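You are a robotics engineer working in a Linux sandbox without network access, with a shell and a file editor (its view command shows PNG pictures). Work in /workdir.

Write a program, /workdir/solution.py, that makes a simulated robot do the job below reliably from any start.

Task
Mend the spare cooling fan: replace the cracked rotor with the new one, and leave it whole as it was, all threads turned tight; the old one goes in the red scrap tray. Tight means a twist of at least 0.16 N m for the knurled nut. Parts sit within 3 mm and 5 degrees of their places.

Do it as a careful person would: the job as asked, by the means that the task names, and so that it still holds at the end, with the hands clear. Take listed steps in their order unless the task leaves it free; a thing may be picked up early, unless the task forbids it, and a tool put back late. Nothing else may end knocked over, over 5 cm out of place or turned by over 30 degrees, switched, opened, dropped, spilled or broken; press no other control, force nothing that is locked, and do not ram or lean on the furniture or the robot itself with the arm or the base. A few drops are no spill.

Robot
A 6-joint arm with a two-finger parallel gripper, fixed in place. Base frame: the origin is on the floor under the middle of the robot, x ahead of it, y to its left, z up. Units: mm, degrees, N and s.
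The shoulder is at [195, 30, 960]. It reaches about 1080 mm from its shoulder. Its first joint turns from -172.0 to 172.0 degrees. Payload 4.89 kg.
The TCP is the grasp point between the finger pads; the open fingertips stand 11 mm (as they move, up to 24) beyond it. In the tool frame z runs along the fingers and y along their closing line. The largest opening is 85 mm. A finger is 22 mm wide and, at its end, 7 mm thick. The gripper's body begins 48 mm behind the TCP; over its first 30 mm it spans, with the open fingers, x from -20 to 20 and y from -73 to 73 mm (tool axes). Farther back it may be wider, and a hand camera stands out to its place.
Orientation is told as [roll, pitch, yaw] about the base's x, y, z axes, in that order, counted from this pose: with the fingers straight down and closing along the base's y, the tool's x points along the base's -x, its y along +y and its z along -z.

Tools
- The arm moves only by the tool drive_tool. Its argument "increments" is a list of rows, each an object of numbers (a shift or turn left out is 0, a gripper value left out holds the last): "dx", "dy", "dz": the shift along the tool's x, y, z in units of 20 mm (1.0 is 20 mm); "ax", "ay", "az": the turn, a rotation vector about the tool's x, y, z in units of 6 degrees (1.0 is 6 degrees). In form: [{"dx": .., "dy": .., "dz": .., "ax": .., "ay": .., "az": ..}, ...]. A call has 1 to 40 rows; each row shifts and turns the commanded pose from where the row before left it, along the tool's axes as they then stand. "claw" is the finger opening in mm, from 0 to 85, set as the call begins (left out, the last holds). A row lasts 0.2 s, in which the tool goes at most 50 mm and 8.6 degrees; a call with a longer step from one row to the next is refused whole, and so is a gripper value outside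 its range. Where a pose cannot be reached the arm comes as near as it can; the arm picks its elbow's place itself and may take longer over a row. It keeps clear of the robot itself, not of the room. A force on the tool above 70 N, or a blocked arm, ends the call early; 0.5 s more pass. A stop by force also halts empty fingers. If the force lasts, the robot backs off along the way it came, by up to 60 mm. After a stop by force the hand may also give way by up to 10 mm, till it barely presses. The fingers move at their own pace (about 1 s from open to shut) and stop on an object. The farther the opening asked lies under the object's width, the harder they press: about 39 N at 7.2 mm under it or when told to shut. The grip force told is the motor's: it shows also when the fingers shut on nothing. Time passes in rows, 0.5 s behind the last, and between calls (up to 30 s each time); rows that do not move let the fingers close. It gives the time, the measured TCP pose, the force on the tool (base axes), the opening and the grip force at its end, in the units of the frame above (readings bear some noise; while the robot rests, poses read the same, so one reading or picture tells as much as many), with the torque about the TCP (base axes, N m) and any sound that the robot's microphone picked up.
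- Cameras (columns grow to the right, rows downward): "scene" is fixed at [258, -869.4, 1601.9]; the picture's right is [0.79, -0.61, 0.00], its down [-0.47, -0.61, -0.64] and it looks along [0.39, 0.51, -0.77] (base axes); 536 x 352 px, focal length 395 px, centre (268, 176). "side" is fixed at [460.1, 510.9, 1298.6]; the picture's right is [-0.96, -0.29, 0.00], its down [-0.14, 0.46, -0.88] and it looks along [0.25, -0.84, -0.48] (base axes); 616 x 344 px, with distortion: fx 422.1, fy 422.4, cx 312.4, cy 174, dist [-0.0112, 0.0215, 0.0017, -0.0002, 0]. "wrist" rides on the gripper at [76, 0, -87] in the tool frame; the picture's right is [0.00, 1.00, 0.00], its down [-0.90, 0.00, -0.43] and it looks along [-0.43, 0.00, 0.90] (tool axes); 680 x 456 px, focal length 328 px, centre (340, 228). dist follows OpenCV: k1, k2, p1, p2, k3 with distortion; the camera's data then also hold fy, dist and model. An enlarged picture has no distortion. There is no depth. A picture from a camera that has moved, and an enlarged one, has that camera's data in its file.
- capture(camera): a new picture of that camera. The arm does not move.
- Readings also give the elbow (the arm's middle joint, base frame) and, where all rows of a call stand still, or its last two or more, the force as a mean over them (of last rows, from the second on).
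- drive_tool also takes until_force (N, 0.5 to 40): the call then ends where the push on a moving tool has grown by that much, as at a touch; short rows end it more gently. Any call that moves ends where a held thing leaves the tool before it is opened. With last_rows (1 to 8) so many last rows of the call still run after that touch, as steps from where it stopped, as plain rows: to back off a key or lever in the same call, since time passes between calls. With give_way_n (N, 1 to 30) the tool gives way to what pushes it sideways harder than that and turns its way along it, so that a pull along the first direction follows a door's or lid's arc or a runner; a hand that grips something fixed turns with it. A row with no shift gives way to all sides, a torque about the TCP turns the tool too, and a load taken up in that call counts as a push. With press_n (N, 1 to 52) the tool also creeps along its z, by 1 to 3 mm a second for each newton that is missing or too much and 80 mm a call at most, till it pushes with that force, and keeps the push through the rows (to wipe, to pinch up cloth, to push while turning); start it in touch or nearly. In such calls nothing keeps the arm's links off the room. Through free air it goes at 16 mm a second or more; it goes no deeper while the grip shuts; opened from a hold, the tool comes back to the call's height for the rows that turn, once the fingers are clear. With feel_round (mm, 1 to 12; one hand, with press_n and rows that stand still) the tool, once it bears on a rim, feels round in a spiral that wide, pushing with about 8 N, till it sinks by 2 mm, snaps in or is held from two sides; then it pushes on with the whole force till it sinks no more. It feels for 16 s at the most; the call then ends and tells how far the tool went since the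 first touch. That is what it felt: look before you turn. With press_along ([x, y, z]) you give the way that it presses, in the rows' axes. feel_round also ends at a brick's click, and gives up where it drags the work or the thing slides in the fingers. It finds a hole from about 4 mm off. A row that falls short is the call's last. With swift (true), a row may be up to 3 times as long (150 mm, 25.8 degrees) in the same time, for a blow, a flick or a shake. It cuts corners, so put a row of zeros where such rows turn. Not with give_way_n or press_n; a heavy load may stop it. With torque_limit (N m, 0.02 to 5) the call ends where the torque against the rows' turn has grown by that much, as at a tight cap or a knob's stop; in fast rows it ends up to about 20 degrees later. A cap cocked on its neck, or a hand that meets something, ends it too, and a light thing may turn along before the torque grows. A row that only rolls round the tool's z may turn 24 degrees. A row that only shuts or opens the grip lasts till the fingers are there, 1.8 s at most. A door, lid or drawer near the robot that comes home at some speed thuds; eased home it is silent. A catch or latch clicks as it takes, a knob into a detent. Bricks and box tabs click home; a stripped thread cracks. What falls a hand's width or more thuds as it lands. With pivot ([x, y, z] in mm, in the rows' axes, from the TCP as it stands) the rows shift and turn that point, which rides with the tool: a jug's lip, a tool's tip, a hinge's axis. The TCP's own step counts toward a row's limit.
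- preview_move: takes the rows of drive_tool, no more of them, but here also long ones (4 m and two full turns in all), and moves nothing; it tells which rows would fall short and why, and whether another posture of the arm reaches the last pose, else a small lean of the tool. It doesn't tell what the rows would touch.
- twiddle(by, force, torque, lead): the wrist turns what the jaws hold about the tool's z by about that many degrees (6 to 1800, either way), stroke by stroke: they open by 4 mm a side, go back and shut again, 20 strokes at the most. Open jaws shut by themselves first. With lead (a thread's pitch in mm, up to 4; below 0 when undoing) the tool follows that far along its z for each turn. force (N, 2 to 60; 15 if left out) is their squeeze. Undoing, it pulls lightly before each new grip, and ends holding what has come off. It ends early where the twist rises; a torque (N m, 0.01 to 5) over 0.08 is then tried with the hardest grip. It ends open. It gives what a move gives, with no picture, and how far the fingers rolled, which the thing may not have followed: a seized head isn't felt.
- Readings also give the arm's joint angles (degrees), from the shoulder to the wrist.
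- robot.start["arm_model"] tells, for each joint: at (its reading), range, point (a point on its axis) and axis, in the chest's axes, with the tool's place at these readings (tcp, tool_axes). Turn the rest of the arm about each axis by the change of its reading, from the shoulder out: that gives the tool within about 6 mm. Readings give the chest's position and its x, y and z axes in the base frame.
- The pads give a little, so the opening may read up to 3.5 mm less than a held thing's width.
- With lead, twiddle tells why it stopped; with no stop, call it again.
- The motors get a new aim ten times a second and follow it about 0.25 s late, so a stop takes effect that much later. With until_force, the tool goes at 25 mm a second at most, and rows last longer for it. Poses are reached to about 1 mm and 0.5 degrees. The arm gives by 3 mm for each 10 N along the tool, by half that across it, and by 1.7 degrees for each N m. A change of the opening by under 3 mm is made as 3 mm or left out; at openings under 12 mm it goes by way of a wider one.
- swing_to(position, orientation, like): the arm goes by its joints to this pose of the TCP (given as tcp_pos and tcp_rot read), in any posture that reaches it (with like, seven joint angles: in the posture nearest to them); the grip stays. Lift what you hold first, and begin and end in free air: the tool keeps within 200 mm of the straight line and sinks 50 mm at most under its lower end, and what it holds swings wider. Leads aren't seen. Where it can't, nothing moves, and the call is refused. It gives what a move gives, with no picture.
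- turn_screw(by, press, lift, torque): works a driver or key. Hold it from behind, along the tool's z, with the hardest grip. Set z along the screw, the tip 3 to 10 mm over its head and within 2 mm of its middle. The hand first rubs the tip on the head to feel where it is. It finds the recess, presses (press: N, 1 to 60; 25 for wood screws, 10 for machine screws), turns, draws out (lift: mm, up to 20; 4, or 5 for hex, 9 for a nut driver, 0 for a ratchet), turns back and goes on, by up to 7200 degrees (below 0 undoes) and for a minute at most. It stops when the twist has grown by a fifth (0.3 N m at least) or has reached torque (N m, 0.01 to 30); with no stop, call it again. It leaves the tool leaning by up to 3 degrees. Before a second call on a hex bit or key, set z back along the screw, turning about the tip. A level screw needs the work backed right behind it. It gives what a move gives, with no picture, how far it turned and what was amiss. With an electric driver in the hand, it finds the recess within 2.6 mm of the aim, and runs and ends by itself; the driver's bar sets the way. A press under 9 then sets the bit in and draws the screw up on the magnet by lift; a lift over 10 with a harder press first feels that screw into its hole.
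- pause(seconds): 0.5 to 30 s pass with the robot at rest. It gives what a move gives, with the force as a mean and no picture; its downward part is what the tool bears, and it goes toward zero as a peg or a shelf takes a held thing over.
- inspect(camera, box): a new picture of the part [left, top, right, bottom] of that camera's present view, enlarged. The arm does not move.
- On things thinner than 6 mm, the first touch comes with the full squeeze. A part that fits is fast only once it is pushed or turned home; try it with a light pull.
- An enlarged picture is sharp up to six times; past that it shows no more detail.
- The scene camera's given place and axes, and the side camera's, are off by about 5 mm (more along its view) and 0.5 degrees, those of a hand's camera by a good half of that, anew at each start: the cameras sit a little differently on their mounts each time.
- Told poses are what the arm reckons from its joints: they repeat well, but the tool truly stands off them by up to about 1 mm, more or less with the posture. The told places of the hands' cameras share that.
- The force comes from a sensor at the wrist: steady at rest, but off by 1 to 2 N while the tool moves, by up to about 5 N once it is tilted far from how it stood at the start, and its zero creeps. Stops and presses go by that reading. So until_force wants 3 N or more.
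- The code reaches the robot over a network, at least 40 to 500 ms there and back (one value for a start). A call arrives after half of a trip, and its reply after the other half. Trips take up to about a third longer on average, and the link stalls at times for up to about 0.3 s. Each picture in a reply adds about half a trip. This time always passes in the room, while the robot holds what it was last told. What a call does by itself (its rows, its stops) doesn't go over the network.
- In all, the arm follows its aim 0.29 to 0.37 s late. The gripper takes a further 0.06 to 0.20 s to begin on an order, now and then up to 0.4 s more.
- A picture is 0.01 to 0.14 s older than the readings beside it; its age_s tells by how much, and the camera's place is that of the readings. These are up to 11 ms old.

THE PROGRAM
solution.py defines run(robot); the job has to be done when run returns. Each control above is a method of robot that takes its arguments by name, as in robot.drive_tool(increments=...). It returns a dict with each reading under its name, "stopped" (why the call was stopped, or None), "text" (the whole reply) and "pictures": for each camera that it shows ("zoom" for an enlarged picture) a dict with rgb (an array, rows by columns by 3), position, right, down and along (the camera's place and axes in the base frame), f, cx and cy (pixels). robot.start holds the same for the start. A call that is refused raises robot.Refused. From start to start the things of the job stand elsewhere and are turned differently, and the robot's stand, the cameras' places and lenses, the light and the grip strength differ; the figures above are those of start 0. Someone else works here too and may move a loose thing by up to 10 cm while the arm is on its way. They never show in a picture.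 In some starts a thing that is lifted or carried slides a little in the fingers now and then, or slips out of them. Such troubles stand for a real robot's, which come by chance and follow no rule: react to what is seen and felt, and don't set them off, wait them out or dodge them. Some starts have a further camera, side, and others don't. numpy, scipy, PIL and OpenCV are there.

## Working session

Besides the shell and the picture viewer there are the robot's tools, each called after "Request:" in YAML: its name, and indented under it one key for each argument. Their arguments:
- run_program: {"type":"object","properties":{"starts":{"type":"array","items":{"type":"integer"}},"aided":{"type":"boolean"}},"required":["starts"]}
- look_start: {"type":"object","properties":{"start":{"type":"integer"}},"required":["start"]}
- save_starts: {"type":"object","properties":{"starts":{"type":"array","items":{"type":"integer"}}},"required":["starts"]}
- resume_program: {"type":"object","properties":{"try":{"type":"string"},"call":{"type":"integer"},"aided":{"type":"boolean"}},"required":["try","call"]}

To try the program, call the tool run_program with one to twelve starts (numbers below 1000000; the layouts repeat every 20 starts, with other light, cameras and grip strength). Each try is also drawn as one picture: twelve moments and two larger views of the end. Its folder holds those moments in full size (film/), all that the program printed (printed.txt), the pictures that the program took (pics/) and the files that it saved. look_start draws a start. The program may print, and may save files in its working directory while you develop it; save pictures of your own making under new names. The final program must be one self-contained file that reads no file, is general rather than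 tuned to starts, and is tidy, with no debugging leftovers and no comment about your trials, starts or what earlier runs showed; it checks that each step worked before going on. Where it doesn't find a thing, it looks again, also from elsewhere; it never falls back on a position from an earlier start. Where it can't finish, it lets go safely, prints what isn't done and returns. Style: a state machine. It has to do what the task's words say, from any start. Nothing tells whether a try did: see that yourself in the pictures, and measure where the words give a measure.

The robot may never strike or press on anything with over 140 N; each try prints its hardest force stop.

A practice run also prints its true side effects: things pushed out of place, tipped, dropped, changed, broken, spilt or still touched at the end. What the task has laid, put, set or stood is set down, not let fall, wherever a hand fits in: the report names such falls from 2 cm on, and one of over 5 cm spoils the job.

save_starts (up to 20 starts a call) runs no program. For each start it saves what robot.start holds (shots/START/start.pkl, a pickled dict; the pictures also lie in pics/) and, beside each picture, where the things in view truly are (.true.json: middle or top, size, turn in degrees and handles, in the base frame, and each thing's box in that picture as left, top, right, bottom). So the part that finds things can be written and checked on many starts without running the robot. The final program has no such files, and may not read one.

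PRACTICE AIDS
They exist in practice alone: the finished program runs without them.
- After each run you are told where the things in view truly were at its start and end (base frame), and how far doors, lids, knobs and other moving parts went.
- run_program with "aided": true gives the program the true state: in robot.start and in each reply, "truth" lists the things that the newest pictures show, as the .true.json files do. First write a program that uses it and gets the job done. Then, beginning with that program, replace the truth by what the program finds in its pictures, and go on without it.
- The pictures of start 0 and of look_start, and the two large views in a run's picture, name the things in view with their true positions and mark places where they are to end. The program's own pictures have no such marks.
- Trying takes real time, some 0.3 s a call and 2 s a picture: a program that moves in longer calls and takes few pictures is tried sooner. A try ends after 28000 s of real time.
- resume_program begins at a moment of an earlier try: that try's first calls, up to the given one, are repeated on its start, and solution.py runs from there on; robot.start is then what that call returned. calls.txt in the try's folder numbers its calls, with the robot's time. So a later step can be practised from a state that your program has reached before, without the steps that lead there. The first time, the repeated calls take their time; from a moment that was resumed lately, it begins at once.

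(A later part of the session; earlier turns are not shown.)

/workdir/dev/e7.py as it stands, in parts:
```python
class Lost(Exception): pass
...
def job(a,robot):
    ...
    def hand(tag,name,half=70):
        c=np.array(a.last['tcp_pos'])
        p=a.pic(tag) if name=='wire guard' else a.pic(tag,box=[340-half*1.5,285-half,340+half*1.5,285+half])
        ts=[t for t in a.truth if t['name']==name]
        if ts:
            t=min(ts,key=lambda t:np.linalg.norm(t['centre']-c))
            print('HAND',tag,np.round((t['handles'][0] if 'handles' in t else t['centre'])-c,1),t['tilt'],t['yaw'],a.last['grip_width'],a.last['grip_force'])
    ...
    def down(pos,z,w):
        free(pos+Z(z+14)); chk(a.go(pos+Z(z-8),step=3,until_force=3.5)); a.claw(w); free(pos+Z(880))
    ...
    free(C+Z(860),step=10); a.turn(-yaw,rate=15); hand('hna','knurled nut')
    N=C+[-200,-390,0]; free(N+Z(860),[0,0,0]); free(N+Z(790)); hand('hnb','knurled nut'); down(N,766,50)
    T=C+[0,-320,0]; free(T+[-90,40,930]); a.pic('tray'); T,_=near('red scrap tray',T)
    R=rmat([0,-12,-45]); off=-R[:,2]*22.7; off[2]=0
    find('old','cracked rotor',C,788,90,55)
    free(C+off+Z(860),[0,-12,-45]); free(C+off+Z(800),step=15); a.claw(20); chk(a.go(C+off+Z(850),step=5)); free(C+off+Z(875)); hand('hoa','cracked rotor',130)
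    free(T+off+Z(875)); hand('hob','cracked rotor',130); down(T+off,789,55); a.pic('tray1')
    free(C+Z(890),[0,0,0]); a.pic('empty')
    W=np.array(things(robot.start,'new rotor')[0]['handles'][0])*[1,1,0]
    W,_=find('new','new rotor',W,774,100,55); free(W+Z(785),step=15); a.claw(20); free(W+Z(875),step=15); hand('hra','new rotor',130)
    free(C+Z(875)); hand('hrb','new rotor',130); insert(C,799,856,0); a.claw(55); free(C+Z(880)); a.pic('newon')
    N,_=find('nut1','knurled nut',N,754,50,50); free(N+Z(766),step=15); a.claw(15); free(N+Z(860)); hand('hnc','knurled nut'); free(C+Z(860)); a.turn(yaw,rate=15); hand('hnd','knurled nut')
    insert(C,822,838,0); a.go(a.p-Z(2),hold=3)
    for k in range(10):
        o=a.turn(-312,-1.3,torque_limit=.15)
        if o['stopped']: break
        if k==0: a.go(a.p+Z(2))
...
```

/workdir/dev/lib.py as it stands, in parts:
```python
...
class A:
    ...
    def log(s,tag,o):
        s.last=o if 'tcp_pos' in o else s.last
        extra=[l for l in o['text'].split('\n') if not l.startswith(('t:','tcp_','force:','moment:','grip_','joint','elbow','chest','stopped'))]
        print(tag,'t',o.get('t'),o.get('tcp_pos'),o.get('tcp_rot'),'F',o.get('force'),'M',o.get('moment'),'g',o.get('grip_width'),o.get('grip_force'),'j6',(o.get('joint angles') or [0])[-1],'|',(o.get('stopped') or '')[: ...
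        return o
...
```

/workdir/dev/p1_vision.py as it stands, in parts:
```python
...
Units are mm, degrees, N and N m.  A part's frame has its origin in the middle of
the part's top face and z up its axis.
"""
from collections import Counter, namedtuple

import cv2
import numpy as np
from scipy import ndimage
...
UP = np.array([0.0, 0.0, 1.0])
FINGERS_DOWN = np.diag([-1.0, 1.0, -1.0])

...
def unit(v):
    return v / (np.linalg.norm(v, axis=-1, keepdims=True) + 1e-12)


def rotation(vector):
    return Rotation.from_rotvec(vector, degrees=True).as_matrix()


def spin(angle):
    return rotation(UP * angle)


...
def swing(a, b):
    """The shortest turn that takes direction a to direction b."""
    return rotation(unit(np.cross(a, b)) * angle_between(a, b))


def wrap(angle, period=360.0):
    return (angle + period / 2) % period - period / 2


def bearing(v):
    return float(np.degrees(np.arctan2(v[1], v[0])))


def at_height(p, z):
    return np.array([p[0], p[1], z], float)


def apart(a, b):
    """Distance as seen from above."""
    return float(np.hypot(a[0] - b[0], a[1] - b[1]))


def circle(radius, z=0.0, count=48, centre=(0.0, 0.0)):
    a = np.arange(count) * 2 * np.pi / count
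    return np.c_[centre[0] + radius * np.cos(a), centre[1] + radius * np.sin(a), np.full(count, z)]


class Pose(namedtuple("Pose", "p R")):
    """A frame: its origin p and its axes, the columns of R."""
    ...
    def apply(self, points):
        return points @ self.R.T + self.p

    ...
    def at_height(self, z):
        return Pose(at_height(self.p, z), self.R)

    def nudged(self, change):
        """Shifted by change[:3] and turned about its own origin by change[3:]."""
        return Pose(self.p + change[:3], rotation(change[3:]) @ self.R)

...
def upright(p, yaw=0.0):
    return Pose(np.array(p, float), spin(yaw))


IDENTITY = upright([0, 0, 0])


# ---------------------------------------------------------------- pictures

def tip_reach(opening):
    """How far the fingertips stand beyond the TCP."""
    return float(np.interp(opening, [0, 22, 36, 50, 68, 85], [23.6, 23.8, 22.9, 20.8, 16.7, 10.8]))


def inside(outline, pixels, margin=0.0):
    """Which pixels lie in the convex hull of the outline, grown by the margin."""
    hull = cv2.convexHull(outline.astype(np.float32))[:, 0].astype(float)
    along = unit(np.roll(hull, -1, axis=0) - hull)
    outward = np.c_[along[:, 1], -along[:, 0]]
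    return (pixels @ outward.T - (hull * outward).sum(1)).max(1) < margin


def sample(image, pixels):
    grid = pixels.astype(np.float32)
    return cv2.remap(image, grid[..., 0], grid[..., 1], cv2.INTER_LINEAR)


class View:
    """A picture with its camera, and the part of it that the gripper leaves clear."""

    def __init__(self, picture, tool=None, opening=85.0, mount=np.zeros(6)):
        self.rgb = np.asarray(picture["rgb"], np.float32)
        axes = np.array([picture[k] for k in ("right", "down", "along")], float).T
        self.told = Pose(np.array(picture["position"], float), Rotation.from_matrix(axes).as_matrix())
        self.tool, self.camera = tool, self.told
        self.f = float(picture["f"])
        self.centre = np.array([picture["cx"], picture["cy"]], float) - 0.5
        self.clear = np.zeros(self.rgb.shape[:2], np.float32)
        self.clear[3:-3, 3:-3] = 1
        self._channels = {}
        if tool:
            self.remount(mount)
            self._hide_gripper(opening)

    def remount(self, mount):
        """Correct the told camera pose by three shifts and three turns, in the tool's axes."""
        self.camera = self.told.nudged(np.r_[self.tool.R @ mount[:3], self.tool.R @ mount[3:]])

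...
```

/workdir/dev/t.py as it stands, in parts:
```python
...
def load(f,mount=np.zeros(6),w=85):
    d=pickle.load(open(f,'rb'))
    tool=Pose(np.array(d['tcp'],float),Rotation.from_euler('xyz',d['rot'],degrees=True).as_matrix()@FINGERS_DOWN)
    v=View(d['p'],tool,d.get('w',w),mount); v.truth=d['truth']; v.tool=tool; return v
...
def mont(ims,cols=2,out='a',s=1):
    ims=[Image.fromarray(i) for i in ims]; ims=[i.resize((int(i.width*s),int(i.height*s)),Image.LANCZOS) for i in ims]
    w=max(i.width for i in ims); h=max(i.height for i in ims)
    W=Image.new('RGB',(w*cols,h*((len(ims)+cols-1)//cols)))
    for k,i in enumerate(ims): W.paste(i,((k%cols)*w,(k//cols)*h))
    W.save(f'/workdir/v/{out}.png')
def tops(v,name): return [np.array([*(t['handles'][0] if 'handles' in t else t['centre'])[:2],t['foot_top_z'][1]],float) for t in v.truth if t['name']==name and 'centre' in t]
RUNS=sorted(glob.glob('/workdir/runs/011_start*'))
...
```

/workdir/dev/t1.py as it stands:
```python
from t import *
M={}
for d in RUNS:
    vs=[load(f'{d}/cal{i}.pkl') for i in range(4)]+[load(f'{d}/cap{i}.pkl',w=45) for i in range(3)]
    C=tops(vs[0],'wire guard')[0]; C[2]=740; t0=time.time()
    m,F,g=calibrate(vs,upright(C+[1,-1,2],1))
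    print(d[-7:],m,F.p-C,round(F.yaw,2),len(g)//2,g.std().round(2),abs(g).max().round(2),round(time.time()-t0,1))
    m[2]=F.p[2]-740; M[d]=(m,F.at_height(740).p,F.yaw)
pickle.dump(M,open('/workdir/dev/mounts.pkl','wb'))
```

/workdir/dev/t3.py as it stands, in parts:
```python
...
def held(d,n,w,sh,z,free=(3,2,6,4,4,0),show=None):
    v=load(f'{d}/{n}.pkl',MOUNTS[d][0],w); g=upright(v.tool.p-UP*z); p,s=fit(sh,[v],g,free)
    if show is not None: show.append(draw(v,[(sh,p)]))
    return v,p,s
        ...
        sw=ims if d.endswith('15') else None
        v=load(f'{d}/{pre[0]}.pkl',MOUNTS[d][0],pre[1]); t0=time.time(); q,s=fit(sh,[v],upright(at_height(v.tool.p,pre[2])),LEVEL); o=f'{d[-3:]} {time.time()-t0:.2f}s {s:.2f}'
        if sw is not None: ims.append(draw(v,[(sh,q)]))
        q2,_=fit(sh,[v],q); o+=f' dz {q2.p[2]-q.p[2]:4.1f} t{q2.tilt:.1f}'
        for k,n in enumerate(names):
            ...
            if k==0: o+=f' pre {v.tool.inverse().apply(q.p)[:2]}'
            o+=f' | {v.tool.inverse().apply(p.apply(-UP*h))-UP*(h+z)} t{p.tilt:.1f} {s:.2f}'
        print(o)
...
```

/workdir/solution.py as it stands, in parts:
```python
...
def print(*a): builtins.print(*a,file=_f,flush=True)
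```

View /workdir/v/a.png

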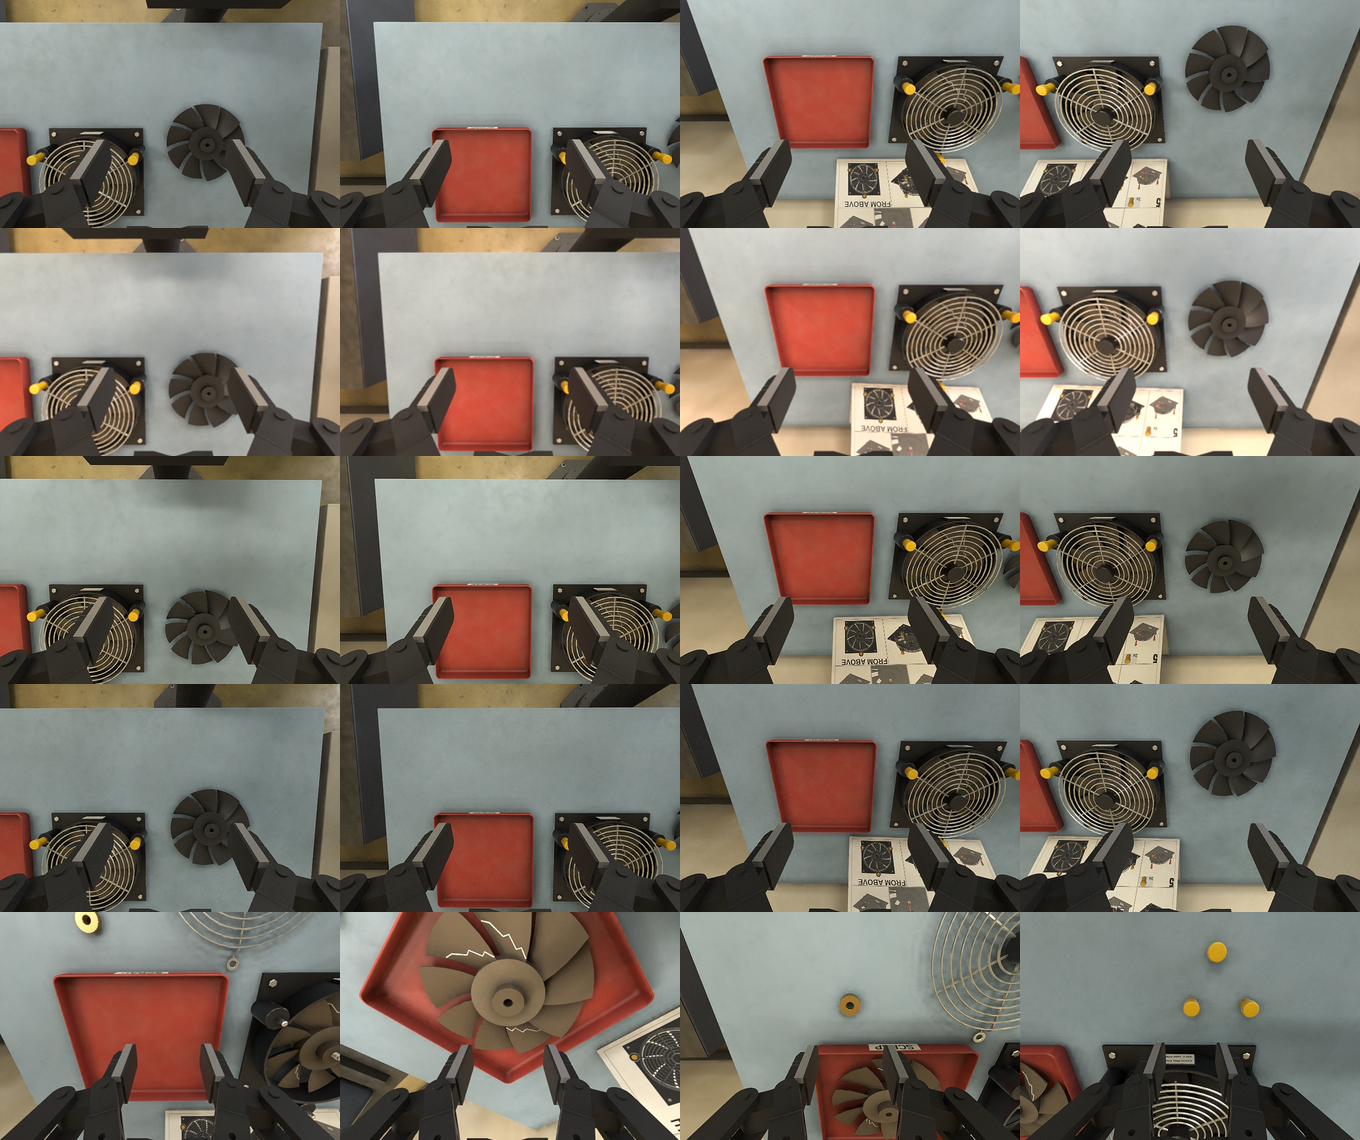

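```bash
cd /workdir; python - <<'E'
s=open('dev/p1_vision.py').read()
head=s[:s.index('# ---------------------------------------------------------------- pictures')]
head=head.replace('''IDENTITY = upright([0, 0, 0])


''','').replace('''from collections import Counter, namedtuple
''','''from collections import Counter, namedtuple
from enum import Enum
from itertools import combinations
''').replace('''the part's top face and z up its axis.
''','''the part's top face and z up its axis.  The hand's frame lies at the TCP, with z up
the fingers and x away from the wrist camera, so that it is upright with the fingers down.
''').replace("FINGERS_DOWN = np.diag([-1.0, 1.0, -1.0])","TOOL_AXES = np.diag([-1.0, 1.0, -1.0])      # in the hand's frame")
open('dev/p0_geometry.py','w').write(head)
open('dev/p1_vision.py','w').write('''# ---------------------------------------------------------------- pictures

def tip_reach(opening):
    """How far the fingertips stand beyond the TCP."""
    return float(np.interp(opening, [0, 22, 36, 50, 68, 85], [23.6, 23.8, 22.9, 20.8, 16.7, 10.8]))


def gripper_blocks(opening):
    """Convex blocks, in the hand's frame, that cover the fingers and their body."""
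    half, tip = opening / 2 - 0.5, tip_reach(opening)
    sections = [[(11.5, half, half + 9, tip), (11.5, half, half + 9, tip - 40)],
                [(9, half + 5, half + 17, tip - 2), (9, half + 5, half + 20, tip - 30)],
                [(15, half + 1, half + 24, tip - 28), (21, half - 1, half + 36, tip - 42),
                 (21, min(half - 1, 14), 73, -50)]]
    blocks = [[(sx * x, side * y, z) for x, y0, y1, z in block for y in (y0, y1) for sx in (-1, 1)]
              for block in sections for side in (-1, 1)]
    blocks.append([(x, y, z) for x in (-32, 20) for y in (-45, 45) for z in (-48, -70)])
    return [np.array(block) @ TOOL_AXES for block in blocks]


def inside(outline, pixels, margin):
    """Which pixels lie in the convex hull of the outline, grown by the margin."""
    hull = cv2.convexHull(outline.astype(np.float32))[:, 0].astype(float)
    along = unit(np.roll(hull, -1, axis=0) - hull)
    outward = np.c_[along[:, 1], -along[:, 0]]
    return (pixels @ outward.T - (hull * outward).sum(1)).max(1) < margin


def sample(image, pixels):
    grid = pixels.astype(np.float32)
    return cv2.remap(image, grid[..., 0], grid[..., 1], cv2.INTER_LINEAR)


def grid(plane, half, cell):
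    """A square of points in the xy plane of a pose."""
    steps = np.arange(-half, half + cell / 2, cell)
    x, y = np.meshgrid(steps, steps)
    return plane.apply(np.stack([x, y, np.zeros_like(x)], -1))


def largest_patch(mask):
    labels, count = ndimage.label(mask)
    return labels == 1 + np.bincount(labels.ravel())[1:].argmax() if count else mask


class View:
    """A picture with its camera, and the part of it that the gripper leaves clear."""

    def __init__(self, picture, hand=None, opening=None, mount=None):
        self.rgb = np.asarray(picture["rgb"], np.float32)
        axes = np.array([picture[k] for k in ("right", "down", "along")], float).T
        self.told = Pose(np.array(picture["position"], float), Rotation.from_matrix(axes).as_matrix())
        self.hand, self.camera = hand, self.told
        self.f = float(picture["f"])
        self.centre = np.array([picture["cx"], picture["cy"]], float) - 0.5
        self.clear = np.zeros(self.rgb.shape[:2], np.float32)
        self.clear[3:-3, 3:-3] = 1
        self._channels = {}
        if hand:
            self.remount(mount)
            for block in gripper_blocks(opening):
                corners = self.project(hand.apply(block)).clip(-20000, 20000).round().astype(np.int32)
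                cv2.fillConvexPoly(self.clear, cv2.convexHull(corners), 0)

    def remount(self, mount):
        """Correct the told camera pose by three shifts and three turns, in the hand's axes."""
        self.camera = self.told.nudged(np.r_[self.hand.R @ mount[:3], self.hand.R @ mount[3:]])

    def project(self, points):
        local = (points - self.camera.p) @ self.camera.R
        return self.centre + self.f * local[..., :2] / np.maximum(local[..., 2:], 1.0)

    def hit(self, pixels, z):
        """Where the rays of the pixels meet the level z."""
        rays = np.c_[(pixels - self.centre) / self.f, np.ones(len(pixels))] @ self.camera.R.T
        return self.camera.p + rays * (z - self.camera.p[2]) / np.minimum(rays[:, 2:], -1e-6)

    def scale(self, points):
        """Pixels to a millimetre at the points."""
        return self.f / np.maximum((points - self.camera.p) @ self.camera.axis, 20.0)

    def shows(self, pixels):
        return sample(self.clear, pixels) > 0.99

    def channel(self, name):
        if name not in self._channels:
            r, g, b = np.moveaxis(self.rgb, -1, 0)
            image = {"yellow": lambda: (r + g) / 2 - b, "shade": lambda: 60 * np.log(self.rgb + 20)}[name]()
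            self._channels[name] = cv2.GaussianBlur(image, (0, 0), 0.9)
        return self._channels[name]

    def colours(self, points):
        return sample(self.rgb, self.project(points))


def is_yellow(rgb):
    r, g, b = np.moveaxis(rgb, -1, 0)
    return (b < 0.6 * g - 5) & (g > 0.55 * r) & (g < 1.05 * r)


def is_red(rgb):
    r, g, b = np.moveaxis(rgb, -1, 0)
    return (g < 0.6 * r - 3) & (b < 0.6 * r) & (b > 0.4 * g)


# ---------------------------------------------------------------- shapes

def rim(radius, z, count, centre=(0.0, 0.0), wire=0.0):
    """Points and tangents along a round edge, or along a wire of that half thickness."""
    return np.c_[circle(radius, z, count, centre), np.cross(UP, circle(1, 0, count)), np.full(count, wire)]


def spoke(angle, radii, z, wire):
    way = spin(angle)[:, 0]
    return np.array([np.r_[way * r + UP * z, way, wire] for r in radii])


def turned(*profile):
    """A convex solid of revolution from (radius, z) pairs."""
    return np.vstack([circle(radius, z) for radius, z in profile])


class Shape:
    """A kind of part: what a camera sees of it, its size, and how it is gripped.

    solids are convex and show their outlines; lines are further edges and wires.  The
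    search goes by the circles key_radii at the level key_z.  The fingers close on the
    width, with the TCP grip_z over the top.  A part that isn't round has a period in yaw.
    """

    def __init__(self, solids, lines, key_radii, key_z, radius, height, width, grip_z,
                 channel="shade", period=0):
        self.solids, self.lines = solids, np.vstack(lines + [np.zeros((0, 7))])
        self.key_radii, self.key_z, self.channel, self.period = np.array(key_radii), key_z, channel, period
        self.radius, self.height, self.width, self.grip_z = radius, height, width, grip_z

    def edges(self, view, pose):
        """Visible edge points in the part's frame, their normals in the picture, and wire sizes."""
        outlines = [view.project(pose.apply(solid)) for solid in self.solids]
        rows, owners = [self.lines], [np.full(len(self.lines), -1)]
        for index, (solid, outline) in enumerate(zip(self.solids, outlines)):
            order = cv2.convexHull(outline.astype(np.float32), returnPoints=False)[:, 0]
            order = np.r_[order, order[0]]
            length = np.r_[0, np.cumsum(np.linalg.norm(np.diff(outline[order], axis=0), axis=1))]
            marks = np.linspace(0, length[-1], 64, endpoint=False)
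            border = np.stack([np.interp(marks, length, c) for c in solid[order].T], -1)
            rows.append(np.c_[border, unit(np.roll(border, -1, 0) - np.roll(border, 1, 0)), np.zeros(64)])
            owners.append(np.full(64, index))
        rows, owners = np.vstack(rows), np.concatenate(owners)
        points, tangents, wires = rows[:, :3], rows[:, 3:6], rows[:, 6]
        pixels = view.project(pose.apply(points))
        along = unit(view.project(pose.apply(points + 0.1 * tangents)) - pixels)
        on_top = (owners < 0) & (points[:, 2] > -1) & ((view.camera.p - pose.p) @ pose.axis > 0)
        keep = view.shows(pixels[None])[0]
        for index, outline in enumerate(outlines):
            keep &= on_top | (owners == index) | ~inside(outline, pixels, 1.0)
        return points[keep], np.c_[along[:, 1], -along[:, 0]][keep], wires[keep]


GUARD_RINGS = np.linspace(32, 110.5, 8)
PIN_CIRCLE = 134

CAP = Shape([turned((9, 0), (10.4, -0.6), (11, -2), (11, -9), (10.4, -10.4), (9, -11)),
             turned((8.5, -11), (8.5, -29))], [],
            key_radii=[11], key_z=-2, radius=11, height=29, width=22, grip_z=3, channel="yellow")
NUT = Shape([turned((14.9, 0), (14.9, -14))], [rim(14.9, 0, 48), rim(6.1, 0, 24), rim(5.3, -0.9, 24)],
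            key_radii=[14.9, 5.7], key_z=0, radius=15, height=14, width=30, grip_z=12)
ROTOR = Shape([turned((19, 0), (19, -15))], [rim(46, -15, 120), rim(19, 0, 48), rim(5.2, -0.3, 32)],
              key_radii=[46], key_z=-15, radius=106, height=34, width=38, grip_z=11)
GUARD = Shape([turned((18.5, 0), (20, -2), (20, -14))],
              [rim(radius, -14.7, int(radius / 2), wire=1.2) for radius in GUARD_RINGS]
              + [spoke(angle, GUARD_RINGS[1:] - 5.6, -16, 1.2) for angle in range(0, 360, 60)]
              + [rim(radius, -33, 24, eye) for eye in circle(PIN_CIRCLE, 0, 3) for radius in (5.3, 10)],
              key_radii=GUARD_RINGS, key_z=-14.7, radius=144, height=37, width=40, grip_z=10, period=120)

# Heights over the bench of the tops of things on the fan, and the tray's size.
CAP_SEATS = circle(PIN_CIRCLE, 83, 3)
GUARD_TOP, PIN_TOP, NUT_TOP, SPINDLE_TOP, ROTOR_TOP = 87, 68, 62, 59, 48
TRAY_SIDE, TRAY_RIM, TRAY_FLOOR = 260, 30, 4


# ---------------------------------------------------------------- fitting

Match = namedtuple("Match", "points pixels normals found")
Sighting = namedtuple("Sighting", "pose score")

# How far a guess may be off: three shifts and three turns, in the base's axes.
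ANY_POSE = (50, 50, 50, 30, 30, 30)
UNTILTED = (50, 50, 50, 0, 0, 30)
ON_LEVEL = (50, 50, 0, 0, 0, 30)
NEAR, WIDE = (4, 3, 2, 1.5, 1, 1), (10, 8, 5, 3, 2, 1.5, 1)
SEEN = 0.55


def match_edges(shape, view, pose, span):
    """Pair the shape's edge points with picture edges up to span mm across them."""
    points, normals, wires = shape.edges(view, pose)
    if not len(points):
        return Match(points, normals, normals, np.zeros(0, bool))
    pixels = view.project(pose.apply(points))
    reach = np.clip(span * view.scale(pose.p), 2.5, 80)
    offsets = np.arange(-np.ceil(reach) - 0.5, np.ceil(reach) + 0.6, 0.5)
    across = pixels[:, None] + offsets[:, None] * normals[:, None]
    along = np.c_[-normals[:, 1], normals[:, 0]][:, None]
    image = view.channel(shape.channel)

    def slope(shift):
        ends = [across + (np.c_[shift + end] * normals)[:, None] for end in (0.5, -0.5)]
        return np.atleast_3d(np.mean([sample(image, ends[0] + k * along) - sample(image, ends[1] + k * along)
                                      for k in (-1.5, 0, 1.5)], 0))

    half = np.where(wires > 0, np.maximum(wires * view.scale(pose.apply(points)), 1.2), 0)
    change = slope(-half)
    if wires.any():
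        change -= slope(half) * (wires > 0)[:, None, None]
    strength = np.sqrt((change ** 2).mean(-1))
    before, here, after = strength[:, :-2], strength[:, 1:-1], strength[:, 2:]
    floor = 0.8 if shape.channel == "shade" else 2.5
    peak = (here >= before) & (here > after) & (here > floor) & view.shows(across)[:, 1:-1]
    merit = peak * here ** 0.7 * np.exp(-(offsets[1:-1] / reach) ** 2)
    pick = np.arange(len(points)), merit.argmax(1)
    bend = np.minimum(before[pick] - 2 * here[pick] + after[pick], -1e-6)
    shift = offsets[1 + pick[1]] + 0.25 * ((before[pick] - after[pick]) / bend).clip(-1, 1)
    return Match(points, pixels + shift[:, None] * normals, normals, merit[pick] > 0)


def misfit(view, pose, match):
    """How far, in mm, each matched edge point lies from its edge."""
    gaps = ((view.project(pose.apply(match.points)) - match.pixels) * match.normals).sum(1)
    return gaps[match.found] / view.scale(pose.p)


def agreement(shape, view, pose, tolerance=0.5):
    """The share of the shape's visible edges that the picture bears out."""
    match = match_edges(shape, view, pose, 1.5)
    good = np.abs(misfit(view, pose, match)) < max(tolerance, 0.7 / view.scale(pose.p))
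    return good.sum() / max(len(match.points), 40, 0.5 * len(shape.lines))


def soften(gaps, width):
    """Residuals whose squares grow only slowly beyond the width."""
    return np.sign(gaps) * np.sqrt(np.log1p((gaps / width) ** 2))


def fit(shape, view, guess, freedom, spans=NEAR):
    """Draw the shape from the guess onto the picture's edges."""
    freedom = np.array(freedom, float)
    basis = np.eye(6)[:, freedom > 0]
    change = np.zeros(basis.shape[1])

    def residuals(x, match, span):
        gaps = misfit(view, guess.nudged(basis @ x), match)
        return np.r_[soften(gaps, span / 3), 2 * x / freedom[freedom > 0]]

    for span in spans:
        match = match_edges(shape, view, guess.nudged(basis @ change), span)
        change = least_squares(residuals, change, max_nfev=12, args=(match, span)).x
    pose = guess.nudged(basis @ change)
    if not shape.period:
        pose = Pose(pose.p, swing(guess.axis, pose.axis) @ guess.R)
    return Sighting(pose, agreement(shape, view, pose))


def best(sightings):
    return max(sightings, key=lambda sighting: sighting.score, default=Sighting(None, 0.0))


# ---------------------------------------------------------------- searching

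def edge_field(image, valid, floor):
    """Edge directions as doubled angles, of length near 1 on any clear edge."""
    gy, gx = np.gradient(np.atleast_3d(image), axis=(0, 1))
    xx, yy, xy = (gx * gx).mean(-1), (gy * gy).mean(-1), (gx * gy).mean(-1)
    weight = ndimage.binary_erosion(valid, iterations=2) / (xx + yy + floor ** 2)
    return [np.float32((xx - yy) * weight), np.float32(2 * xy * weight)]


def circle_votes(field, radii):
    """For each cell, how well the edges agree with circles of these radii round it."""
    steps = np.arange(-int(radii.max()) - 3, int(radii.max()) + 4)
    x, y = np.meshgrid(steps, steps)
    band = np.exp(-(np.hypot(x, y)[..., None] - radii) ** 2 / 3).sum(-1)
    angle = 2 * np.arctan2(y, x)
    return sum(cv2.filter2D(layer, -1, np.float32(band * wave / band.sum()), borderType=cv2.BORDER_CONSTANT)
               for layer, wave in zip(field, (np.cos(angle), np.sin(angle))))


def proposals(shape, view, place, half, axes, lifts):
    """Poses round the place, with these axes and so much higher, that show the key circles."""
    centre, eye = place + UP * shape.key_z, view.camera.p
    cell = max(0.9 / view.scale(centre), min(shape.key_radii.max() / 40, 1.0))
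    found = []
    for axis in axes:
        plane = Pose(centre, swing(UP, axis))
        places = grid(plane, half + shape.key_radii.max(), cell)
        pixels = view.project(places)
        floor = 1.5 if shape.channel == "shade" else 6
        field = edge_field(sample(view.channel(shape.channel), pixels), view.shows(pixels), floor)
        for lift in lifts:
            nearer = 1 - lift / (eye[2] - centre[2])
            votes = circle_votes(field, shape.key_radii / nearer / cell)
            for at in zip(*np.nonzero((votes == ndimage.maximum_filter(votes, 9)) & (votes > 0.12))):
                top = eye + (places[at] - eye) * nearer - axis * shape.key_z
                found.append(Sighting(Pose(top, plane.R), votes[at]))
    return [sighting.pose for sighting in sorted(found, key=lambda sighting: -sighting.score)]


def search(shape, view, place, half, allowed, tumbled=False):
    """Find the part within about half of the place: at its level, or if tumbled, also propped up."""
    axes, lifts, freedom, count = [UP], [0], ON_LEVEL, 8
    if tumbled:
        axes += [rotation(way) @ UP for tilt, ways in ((12, 6), (24, 10)) for way in circle(tilt, 0, ways)]
        lifts, freedom, count = range(-16, 90, 8), ANY_POSE, 24
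    guesses = [pose for pose in proposals(shape, view, place, half, axes, lifts) if allowed(pose)][:count]
    sightings = [fit(shape, view, guess, freedom) for guess in guesses]
    found = best(sighting for sighting in sightings if allowed(sighting.pose))
    if shape.period and found.pose:
        turns = [found.pose @ upright([0, 0, 0], yaw - shape.period / 2) for yaw in range(shape.period)]
        found = fit(shape, view, max(turns, key=lambda pose: agreement(shape, view, pose, 1.2)), freedom)
    return found


def find_fan(view, levels):
    """The fan's foot, at one of these levels, from the triangle of its yellow caps; or None."""
    _, _, stats, blobs = cv2.connectedComponentsWithStats(np.uint8(is_yellow(view.rgb) * view.clear))
    found = []
    for level in levels:
        spots = view.hit(blobs, level + CAP_SEATS[0, 2] - 10)
        area = stats[:, cv2.CC_STAT_AREA] / view.scale(spots) ** 2
        for caps in map(np.array, combinations(spots[(area > 150) & (area < 1500)][:30], 3)):
            error = np.abs(np.linalg.norm(caps - np.roll(caps, 1, 0), axis=1) - PIN_CIRCLE * 3 ** 0.5).max()
            if error < 14:
                middle = caps.mean(0)
                knob = view.colours(circle(10, level + GUARD_TOP, 8, middle)[None])
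                if np.median(knob) < 0.45 * view.colours(caps[None])[..., 0].mean():
                    yaw = wrap(bearing(caps[0] - middle), 120)
                    found.append(Sighting(upright(at_height(middle, level), yaw), -error))
    return best(found).pose


def find_tray(view, place, half):
    """The middle of the red tray's floor, given a place near it on the bench; or None."""
    cell = 2
    places = grid(upright(place + UP * TRAY_RIM), half, cell)
    patch = largest_patch(is_red(view.colours(places)) & view.shows(view.project(places)))
    if patch.sum() * cell ** 2 < 0.6 * TRAY_SIDE ** 2:
        return None
    middle, sides, yaw = cv2.minAreaRect(np.float32(places[patch][:, :2]))
    if min(sides) < TRAY_SIDE - 12 or max(sides) > TRAY_SIDE + 20:
        return None
    return upright(at_height(middle, place[2] + TRAY_FLOOR), wrap(yaw, 90))


def bare_bench(views, places):
    """Which of the places lie on the largest stretch that the views show free of edges."""
    bare = np.zeros(places.shape[:2], bool)
    for view in views:
        gradient = np.gradient(view.channel("shade"), axis=(0, 1))
        rough = np.sqrt(np.square(gradient).sum(0).mean(-1)) > 2.5
        smooth = largest_patch(~ndimage.binary_dilation(rough, iterations=2) & (view.clear > 0))
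        bare |= sample(np.float32(smooth), view.project(places)) > 0.5
    return bare


def calibrate(views, fan):
    """Find how the wrist camera truly sits, from the caps seen under several wrist turns.

    Returns the correction to its mount, the fan's pose and the remaining errors.  A shift
    along the fingers can't be told from the fan's height, and is left at zero.
    """
    def unpack(x):
        mount = np.r_[x[:2], 0, x[2:5]]
        for view in views:
            view.remount(mount)
        return mount, fan.nudged(np.r_[x[5:8], 0, 0, x[8]])

    def gaps(x):
        caps = unpack(x)[1].apply(CAP_SEATS)
        return np.ravel([(view.project(caps[index]) - pixel) / view.scale(caps[index])
                         for view, index, pixel in seen])

    x = np.zeros(9)
    for spans in (WIDE, NEAR, NEAR[3:]):
        seen = []
        for index, place in enumerate(unpack(x)[1].apply(CAP_SEATS)):
            for view in views:
                cap = fit(CAP, view, upright(place), ON_LEVEL, spans)
                if cap.score > SEEN:
                    seen.append((view, index, view.project(cap.pose.p)))
        x = least_squares(lambda x: np.r_[1.5 * soften(gaps(x), 0.3), x[:2] / 3, x[2:5] / 0.3], x).x
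    return *unpack(x), gaps(x)


''')
s=open('dev/t.py').read()
s=s.replace(".as_matrix()@FINGERS_DOWN",".as_matrix()")
open('dev/t.py','w').write(s)
s=open('dev/t1.py').read().replace("m[2]=F.p[2]-740","m[2]=740-F.p[2]")
open('dev/t1.py','w').write(s)
E
python dev/t1.py | cut -c1-110
cat > dev/t4.py <<'E'
from t import *
for i in range(20):
    s=pickle.load(open(f'/workdir/shots/{i}/start.pkl','rb')); v=View(s['pictures']['scene'])
    T=json.load(open(glob.glob(f'/workdir/shots/{i}/pics/*scene.true.json')[0])); T=T['things'] if isinstance(T,dict) else T
    g=at_height([t for t in T if t['name']=='wire guard'][0]['handles'][0],740); t0=time.time(); F=find_fan(v,range(600,900,8))
    print(i,F and (F.p-g,round(F.yaw)),round(time.time()-t0,1),end=' | ')
print()
for d in RUNS:
    m,C,_=MOUNTS[d]; o=d[-3:]
    for n in ('cal0','sur2','sur3'):
        F=find_fan(load(f'{d}/{n}.pkl'),range(600,900,4)); o+=f' {F and (F.p-C).round()}'
    vs=[load(f'{d}/sur{i}.pkl',m) for i in range(4)]
    for v in (vs[2],load(f'{d}/tray.pkl',m,50)):
        T=find_tray(v,C,600); o+=f' T{T and ((T.p-C)[:2].round(),round(T.yaw))}'
    W=tops(vs[3],'new rotor')[0]
    for v in vs:
        t0=time.time(); r=search(ROTOR,v,v.hit(np.array([[340,150]]),774)[0],300,lambda p:apart(p.p,C)>150); o+=f' R{r.pose and round(apart(r.pose.p,W))} {r.score:.2f}'
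    pl=grid(upright(C),700,5); b=bare_bench(vs,pl); D=ndimage.distance_transform_edt(b)*5
    print(o.replace('array',''),f'{time.time()-t0:.1f}s',(pl[b]-C).min(0)[:2],D[140,140-53],D[105,85])
E
python dev/t4.py
```

```text
_start1 [-1.33 -0.46  0.    0.24  0.08 -0.33] [0.21 0.56 1.21] 0.01 15 0.13 0.28 0.9
start10 [-1.5   0.44  0.    0.25  0.13  0.15] [-0.18 -1.39  0.05] -0.03 14 0.12 0.42 0.8
start12 [4.37 1.   0.   0.06 0.08 0.01] [-0.52  0.08  4.89] -0.02 14 0.13 0.33 0.9
start15 [-0.34 -1.73  0.    0.07  0.02  0.06] [-0.41 -1.01 -1.38] -0.01 13 0.19 0.47 1.0
_start2 [ 0.43  0.64  0.    0.27 -0.24 -0.07] [ 0.33 -0.83  1.28] -0.05 15 0.1 0.24 0.9
_start3 [-2.63  0.45  0.   -0.   -0.04 -0.26] [-0.33  0.66  3.35] -0.04 15 0.11 0.38 0.9
_start4 [ 0.36 -0.16  0.   -0.11  0.09  0.11] [ 0.22 -0.07 -3.58] 0.05 15 0.13 0.29 0.9
_start5 [-3.01  1.06  0.   -0.02  0.35  0.11] [-0.08 -0.93 -2.44] -0.02 15 0.16 0.56 0.9
_start6 [ 3.69 -0.58  0.   -0.07  0.03 -0.1 ] [-0.34 -0.85 -1.65] -0.15 15 0.11 0.31 0.9
_start7 [ 0.31 -0.73  0.    0.17 -0.07 -0.09] [-0.45  0.24  0.98] -0.08 15 0.05 0.13 0.9
_start8 [-1.2   0.2   0.   -0.26  0.41 -0.15] [-0.19 -1.26 -2.59] -0.04 15 0.13 0.44 0.9
_start9 [ 2.25  0.24  0.   -0.34  0.33 -0.13] [-0.06  0.43  0.31] 0.01 15 0.13 0.41 0.9
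0 (array([7.19, 3.26, 4.  ]), 0) 0.0 | 1 (array([12.65, 11.71, -4.  ]), 0) 0.0 | 2 (array([-4.45, -3.15, 12.  ]), 0) 0.0 | 3 (array([  6.56,   1.27, -12.  ]), -1) 0.1 | 4 (array([2.57, 4.38, 4.  ]), 1) 0.0 | 5 (array([12.22, 13.34, -4.  ]), 1) 0.0 | 6 (array([ -3.73, -17.77, -20.  ]), 0) 0.1 | 7 (array([ 4.47, -6.54, -4.  ]), -1) 0.0 | 8 (array([  3.73,   1.36, -12.  ]), 0) 0.0 | 9 (array([  2.21, -14.71,  -4.  ]), 1) 0.0 | 10 (array([  7.84,  -1.8 , -20.  ]), 0) 0.0 | 11 (array([ 18.8 ,  15.49, -20.  ]), 0) 0.0 | 12 (array([-1.18,  1.09,  4.  ]), 0) 0.0 | 13 (array([ -5.1 ,   6.05, -12.  ]), 0) 0.0 | 14 (array([ -1.93,   0.23, -20.  ]), 0) 0.7 | 15 (array([-5.44,  3.98, -4.  ]), 1) 0.0 | 16 (array([ 1.18, -0.79, -4.  ]), -1) 0.0 | 17 (array([ -3.61,   4.03, -20.  ]), 1) 0.0 | 18 (array([-4.95,  7.63, -4.  ]), 0) 0.0 | 19 (array([-1.27, 20.92, -4.  ]), 0) 0.1 | 
rt1 [ 1. -0.  0.] None None T(([  -1., -319.]), 0) T(([  -1., -320.]), 0) R1 0.90 R476 0.30 R574 0.36 R1 0.86 0.3s [-455. -590.] 135.0 125.0
t10 [ 1. -2.  0.] None None T(([  -3., -320.]), 0) T(([  -3., -320.]), 0) R75 0.35 R692 0.27 R486 0.47 R1 0.81 0.3s [-400. -590.] 135.0 125.39936203984453
t12 [-5. -1.  4.] None None T(([  -2., -319.]), 0) T(([  -1., -320.]), 0) R1 0.89 R567 0.32 R468 0.43 R1 0.93 0.3s [-400. -590.] 135.0 129.8075498574717
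t15 [ 0.  1. -4.] None None T(([  -3., -320.]), 0) T(([  -3., -320.]), 0) R1 0.78 R722 0.16 R532 0.44 R2 0.80 0.3s [-460. -590.] 135.0 125.09996003196804
rt2 [-2. -2.  0.] None None T(([  -3., -320.]), 0) T(([  -3., -320.]), 0) R1 0.87 R549 0.20 R604 0.51 R1 0.90 0.3s [-400. -590.] 135.0 130.0
rt3 [1. 0. 4.] None None T(([  -1., -320.]), 0) T(([  -2., -320.]), 0) R1 0.90 R461 0.24 R478 0.45 R1 0.93 0.3s [-430. -700.] 135.0 130.0
rt4 [-1.  1. -4.] None None T(([  -1., -320.]), 0) T(([  -2., -320.]), 0) R0 0.93 R607 0.23 R502 0.46 R0 0.89 0.3s [-460. -700.] 135.0 125.0
rt5 [ 5. -1. -4.] None None T(([  -2., -319.]), 0) T(([  -2., -320.]), 0) R0 0.86 R397 0.28 R591 0.50 R0 0.86 0.3s [-400. -590.] 135.0 125.0
rt6 [-4.  1. -4.] None None T(([  -3., -319.]), 0) T(([  -3., -320.]), 0) R1 0.88 R634 0.26 R551 0.48 R0 0.88 0.3s [-455. -590.] 135.0 130.0
rt7 [-1. -0.  0.] None None T(([  -2., -320.]), 0) T(([  -2., -320.]), 0) R1 0.91 R641 0.26 R575 0.53 R1 0.92 0.3s [-400. -590.] 135.0 130.0
rt8 [ 3.  1. -4.] None None T(([  -3., -320.]), 0) T(([  -3., -320.]), 0) R1 0.95 R818 0.24 R663 0.48 R1 0.97 0.3s [-400. -590.] 135.0 130.0
rt9 [-1.  1.  0.] None None T(([  -1., -320.]), 0) T(([  -2., -320.]), 0) R1 0.90 R443 0.27 R550 0.52 R1 0.95 0.3s [-455. -590.] 135.0 125.09996003196804
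```

```bash
cd /workdir; python - <<'E'
s=open('dev/p1_vision.py').read()
s=s.replace('''        gradient = np.gradient(view.channel("shade"), axis=(0, 1))
        rough = np.sqrt(np.square(gradient).sum(0).mean(-1)) > 2.5
''','''        gradient = np.gradient(cv2.GaussianBlur(view.channel("shade"), (0, 0), 1.5), axis=(0, 1))
        rough = np.sqrt(np.square(gradient).sum(0).mean(-1)) > 0.9
''')
open('dev/p1_vision.py','w').write(s)
E
cat > dev/t5.py <<'E'
from t import *
ims=[]
for d in RUNS:
    m,C,_=MOUNTS[d]; o=d[-3:]
    vs=[load(f'{d}/sur{i}.pkl',m) for i in range(4)]
    pl=grid(upright(C),700,5); b=bare_bench(vs,pl); ims.append(np.dstack([b*255]*3).astype('uint8'))
    for n,w,sh,name,z in (('pcap0_far0',40,CAP,'retaining cap',769),('pcap2_far0',40,CAP,'retaining cap',769),('nut1_far0',50,NUT,'knurled nut',754),('nut0_far0',45,NUT,'knurled nut',802),('new_far0',55,ROTOR,'new rotor',774),('old_far0',55,ROTOR,'cracked rotor',788),('newon',55,ROTOR,'new rotor',788),('guard_far0',55,GUARD,'wire guard',777),('guardon',55,GUARD,'wire guard',827),('cal3',85,GUARD,'wire guard',827),('empty',55,ROTOR,None,774),('empty',55,NUT,None,754),('guard_far0',55,ROTOR,None,774),('pcap0_far0',40,NUT,None,754),('nut1_far0',50,CAP,None,769)):
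        if not glob.glob(f'{d}/{n}.pkl'): o+=' |   -   '; continue
        v=load(f'{d}/{n}.pkl',m,w); r=search(sh,v,at_height(v.hand.p,z)+[30,30,0],170,lambda p:True)
        e=min([apart(r.pose.p,t) for t in tops(v,name)]+[99]) if r.pose and name else 0
        o+=f' |{e:2.0f} {r.score:.2f}'
    print(o)
mont(ims,6,'b',.7); ims=[]
for k,name in ((1,'cracked rotor'),(3,'cracked rotor'),(10,'new rotor')):
    d=f'/workdir/runs/011_start{k}'; v=load(f'{d}/lost.pkl',MOUNTS[d][0]); t0=time.time()
    r=search(ROTOR,v,at_height(v.hand.p,774),170,lambda p:True,True); print(r.pose.p,r.pose.tilt,r.score,time.time()-t0,[t for t in v.truth if t['name']==name])
E
python dev/t5.py; sed -i 's/fit(sh,\[v\],g,free)/fit(sh,v,g,free)/; s/fit(sh,\[v\],upright(at_height(v.tool.p,pre\[2\])),LEVEL)/fit(sh,v,upright(at_height(v.tool.p,pre[2])),ON_LEVEL)/; s/fit(sh,\[v\],q)/fit(sh,v,q,ANY_POSE)/; s/-UP\*(h+z)/+UP*(h+z)/' dev/t3.py; python dev/t3.py | tail -30
```

```text
rt1 |   -    |   -    |   -    | 0 0.82 |   -    | 1 0.93 |   -    |   -    |   -    | 1 0.71 |   -    |   -    |   -    |   -    |   -   
t10 |   -    |   -    |   -    | 1 0.87 | 1 0.92 | 2 0.92 |   -    |   -    |   -    | 1 0.72 | 0 0.21 | 0 0.38 |   -    |   -    |   -   
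t12 | 0 1.00 | 1 0.99 | 1 0.86 | 0 0.85 | 1 0.88 | 1 0.94 | 0 0.91 | 1 0.77 | 1 0.83 | 1 0.70 | 0 0.20 | 0 0.44 | 0 0.30 | 0 0.41 | 0 0.41
t15 | 1 1.00 | 1 0.94 | 2 0.74 | 1 0.73 | 1 0.86 | 1 0.91 | 1 0.86 | 2 0.71 | 1 0.79 | 1 0.73 | 0 0.20 | 0 0.46 | 0 0.30 | 0 0.28 | 0 0.41
rt2 | 0 1.00 | 0 0.99 | 1 0.84 | 1 0.87 | 0 0.93 | 1 0.94 | 0 0.88 | 1 0.72 | 1 0.79 | 1 0.74 | 0 0.19 | 0 0.36 | 0 0.29 | 0 0.31 | 0 0.38
rt3 |   -    |   -    |   -    | 1 0.86 |   -    | 1 0.92 |   -    |   -    |   -    | 1 0.73 |   -    |   -    |   -    |   -    |   -   
rt4 | 1 1.00 | 1 0.91 | 0 0.84 | 0 0.86 | 0 0.94 | 0 0.91 | 0 0.91 | 0 0.72 | 0 0.91 | 0 0.73 | 0 0.21 | 0 0.39 | 0 0.31 | 0 0.33 | 0 0.42
rt5 | 1 1.00 | 1 1.00 | 2 0.81 | 1 0.85 | 0 0.92 | 1 0.91 | 1 0.93 | 0 0.74 | 1 0.76 | 1 0.65 | 0 0.22 | 0 0.38 | 0 0.30 | 0 0.29 | 0 0.30
rt6 | 0 1.00 | 1 0.97 | 1 0.82 | 1 0.84 | 1 0.91 | 1 0.94 | 1 0.90 | 0 0.75 | 1 0.77 | 1 0.67 | 0 0.18 | 0 0.40 | 0 0.28 | 0 0.31 | 0 0.42
rt7 |   -    |   -    | 1 0.88 | 1 0.86 | 1 0.96 | 1 0.93 | 1 0.91 | 0 0.47 |   -    | 1 0.71 | 0 0.27 | 0 0.45 | 0 0.27 |   -    | 0 0.41
rt8 | 1 1.00 | 1 0.94 | 1 0.88 | 1 0.86 | 1 0.92 | 1 0.92 | 1 0.92 | 1 0.71 | 1 0.81 | 1 0.75 | 0 0.22 | 0 0.41 | 0 0.31 | 0 0.46 | 0 0.38
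rt9 | 1 1.00 | 1 0.97 | 0 0.86 | 1 0.86 | 1 0.94 | 0 0.92 | 1 0.93 | 0 0.75 | 0 0.71 | 1 0.71 | 0 0.27 | 0 0.53 | 0 0.31 | 0 0.50 | 0 0.39
[ 654.42 -309.12  788.18] 0.16687623155473438 0.928030303030303 5.598165273666382 [{'name': 'cracked rotor', 'centre': [654.0, -309.0, 771.0], 'size': [210.0, 212.0, 34.0], 'yaw': -90.0, 'tilt': 0, 'foot_top_z': [754.0, 788.0], 'handles': [[654.0, -310.0, 781.0]]}]
[ 611.99 -227.36  824.29] 1.167449926280974 0.9772727272727273 5.9843878746032715 [{'name': 'cracked rotor', 'centre': [612.0, -228.0, 808.0], 'size': [210.0, 212.0, 34.0], 'yaw': -78.0, 'tilt': 1, 'foot_top_z': [788.0, 827.0], 'handles': [[612.0, -228.0, 818.0]]}]
[791.04 191.98 774.51] 0.24381579504319237 0.9128787878787878 6.396092891693115 [{'name': 'new rotor', 'centre': [791.0, 193.0, 757.0], 'size': [210.0, 212.0, 34.0], 'yaw': 10.0, 'tilt': 0, 'foot_top_z': [740.0, 774.0], 'handles': [[791.0, 193.0, 767.0]]}]
['hnc', 'hnd']
t12 0.04s 0.88 dz  0.9 t0.9 pre [-0.85  0.05] | [-1.02  0.19  0.91] t0.6 0.92 | [-0.44 -0.13  0.34] t0.7 0.91
t15 0.04s 0.88 dz  0.4 t0.6 pre [-0.69 -0.75] | [-0.65 -0.43 -0.91] t0.3 0.90 | [ 0.3   0.36 -0.54] t0.4 0.87
rt2 0.05s 0.87 dz  0.5 t0.6 pre [-0.43 -0.97] | [-0.13  0.16  0.75] t0.9 0.89 | [-1.15 -0.87  0.66] t0.6 0.87
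rt4 0.04s 0.88 dz  2.0 t0.4 pre [ 0.29 -0.1 ] | [-0.26 -0.27  0.43] t0.6 0.90 | [0.39 0.32 0.24] t0.3 0.90
rt5 0.05s 0.91 dz  1.1 t0.2 pre [ 0.21 -2.1 ] | [-0.62 -0.27  0.32] t0.8 0.89 | [-0.44  0.44  0.04] t0.4 0.89
rt6 0.04s 0.88 dz  0.5 t0.2 pre [-0.91 -0.31] | [-0.81 -0.54  0.18] t0.1 0.90 | [-1.52 -0.43  0.04] t0.2 0.92
rt7 0.04s 0.89 dz  1.5 t1.0 pre [0.19 1.26] | [-0.35  0.59  0.18] t0.3 0.91 | [-0.   -0.48  0.48] t0.4 0.86
rt8 0.04s 0.88 dz  0.7 t0.3 pre [-1.03 -0.94] | [-1.13 -0.43 -0.1 ] t0.8 0.90 | [-1.48 -0.22  0.31] t0.3 0.86
rt9 0.04s 0.86 dz  0.9 t0.9 pre [0.12 0.26] | [-0.04  0.17 -0.13] t0.5 0.92 | [ 0.37 -0.18 -0.01] t0.3 0.90
['hra', 'hrb']
t12 0.04s 0.80 dz -0.2 t0.1 pre [-0.84 -0.54] | [-0.92  0.29 -0.64] t0.3 0.87 | [-0.6   0.2  -0.81] t0.2 0.84
t15 0.05s 0.79 dz -0.9 t0.2 pre [-1.35 -1.32] | [-0.05 -0.6   0.04] t0.6 0.83 | [-0.35 -0.4   0.07] t0.0 0.84
rt2 0.04s 0.81 dz -1.0 t0.3 pre [-0.08 -0.48] | [-0.01 -0.34 -1.04] t0.2 0.87 | [-0.04 -0.07 -1.49] t0.6 0.83
rt4 0.04s 0.86 dz -0.1 t0.2 pre [-0.85 -0.16] | [ 0.1  -0.39 -0.69] t0.2 0.77 | [ 0.13 -0.46 -0.49] t0.2 0.79
rt5 0.04s 0.87 dz -0.7 t0.3 pre [ 0.11 -0.41] | [-0.21 -0.46 -0.65] t0.2 0.95 | [-0.19 -0.16 -0.56] t0.2 0.81
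rt6 0.04s 0.81 dz -0.5 t0.0 pre [ 0.61 -0.87] | [ 0.19 -0.49 -0.09] t0.1 0.93 | [ 0.14 -0.23 -0.22] t0.1 0.91
rt7 0.04s 0.87 dz -0.5 t0.1 pre [-1.02  0.02] | [-0.06  0.56 -0.67] t0.1 0.82 | [-0.07  0.81 -0.45] t0.1 0.84
rt8 0.05s 0.89 dz -0.7 t0.1 pre [-0.03 -1.1 ] | [-0.   -0.44 -0.28] t0.1 0.82 | [-0.2  -0.15 -0.58] t0.1 0.82
rt9 0.04s 0.90 dz -0.7 t0.1 pre [-1.07 -0.12] | [-0.49  0.36 -0.94] t0.1 0.96 | [-0.31  0.41 -0.91] t0.3 0.85
['hgc', 'hgd']
t12 0.05s 0.79 dz -0.4 t0.1 pre [0.11 0.49] | [-0.04 -0.08 -0.87] t0.3 0.73 | [-0.17  0.07 -1.05] t0.2 0.84
t15 0.06s 0.74 dz -0.3 t0.2 pre [-0.68 -1.43] | [-0.55 -0.73 -1.31] t0.4 0.70 | [-1.23 -0.33 -1.04] t0.2 0.80
rt2 0.07s 0.18 dz  1.5 t0.9 pre [ 32.81 -62.3 ] | [-0.01 -0.44 -1.03] t0.5 0.70 | [-0.35  0.43 -1.34] t0.3 0.78
rt4 0.06s 0.75 dz -0.4 t0.1 pre [ 0.07 -0.24] | [ 0.12 -0.13 -0.43] t0.2 0.66 | [-0.21 -0.04 -0.88] t0.0 0.79
rt5 0.05s 0.80 dz -0.5 t0.0 pre [-0.58  0.15] | [ 0.03 -0.75 -0.69] t0.3 0.71 | [-0.63 -0.12 -0.37] t0.2 0.83
rt6 0.06s 0.68 dz -0.8 t0.1 pre [-0.66 -0.77] | [-0.16 -1.01 -0.64] t0.4 0.69 | [-0.81 -0.27 -0.67] t0.4 0.83
rt7 0.05s 0.73 dz -0.6 t0.2 pre [1.14 1.07] | [0.65 0.58 0.01] t1.5 0.32 | [ 0.69  0.66 -0.05] t1.3 0.31
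rt8 0.06s 0.74 dz -0.6 t0.0 pre [-0.42 -0.82] | [-0.3  -0.63 -1.07] t0.2 0.69 | [-0.4  -0.02 -0.97] t0.2 0.77
rt9 0.07s 0.69 dz -0.8 t0.1 pre [-0.04  0.93] | [ 0.36 -0.02 -0.6 ] t0.5 0.67 | [-0.52  0.05 -0.38] t0.1 0.82
```

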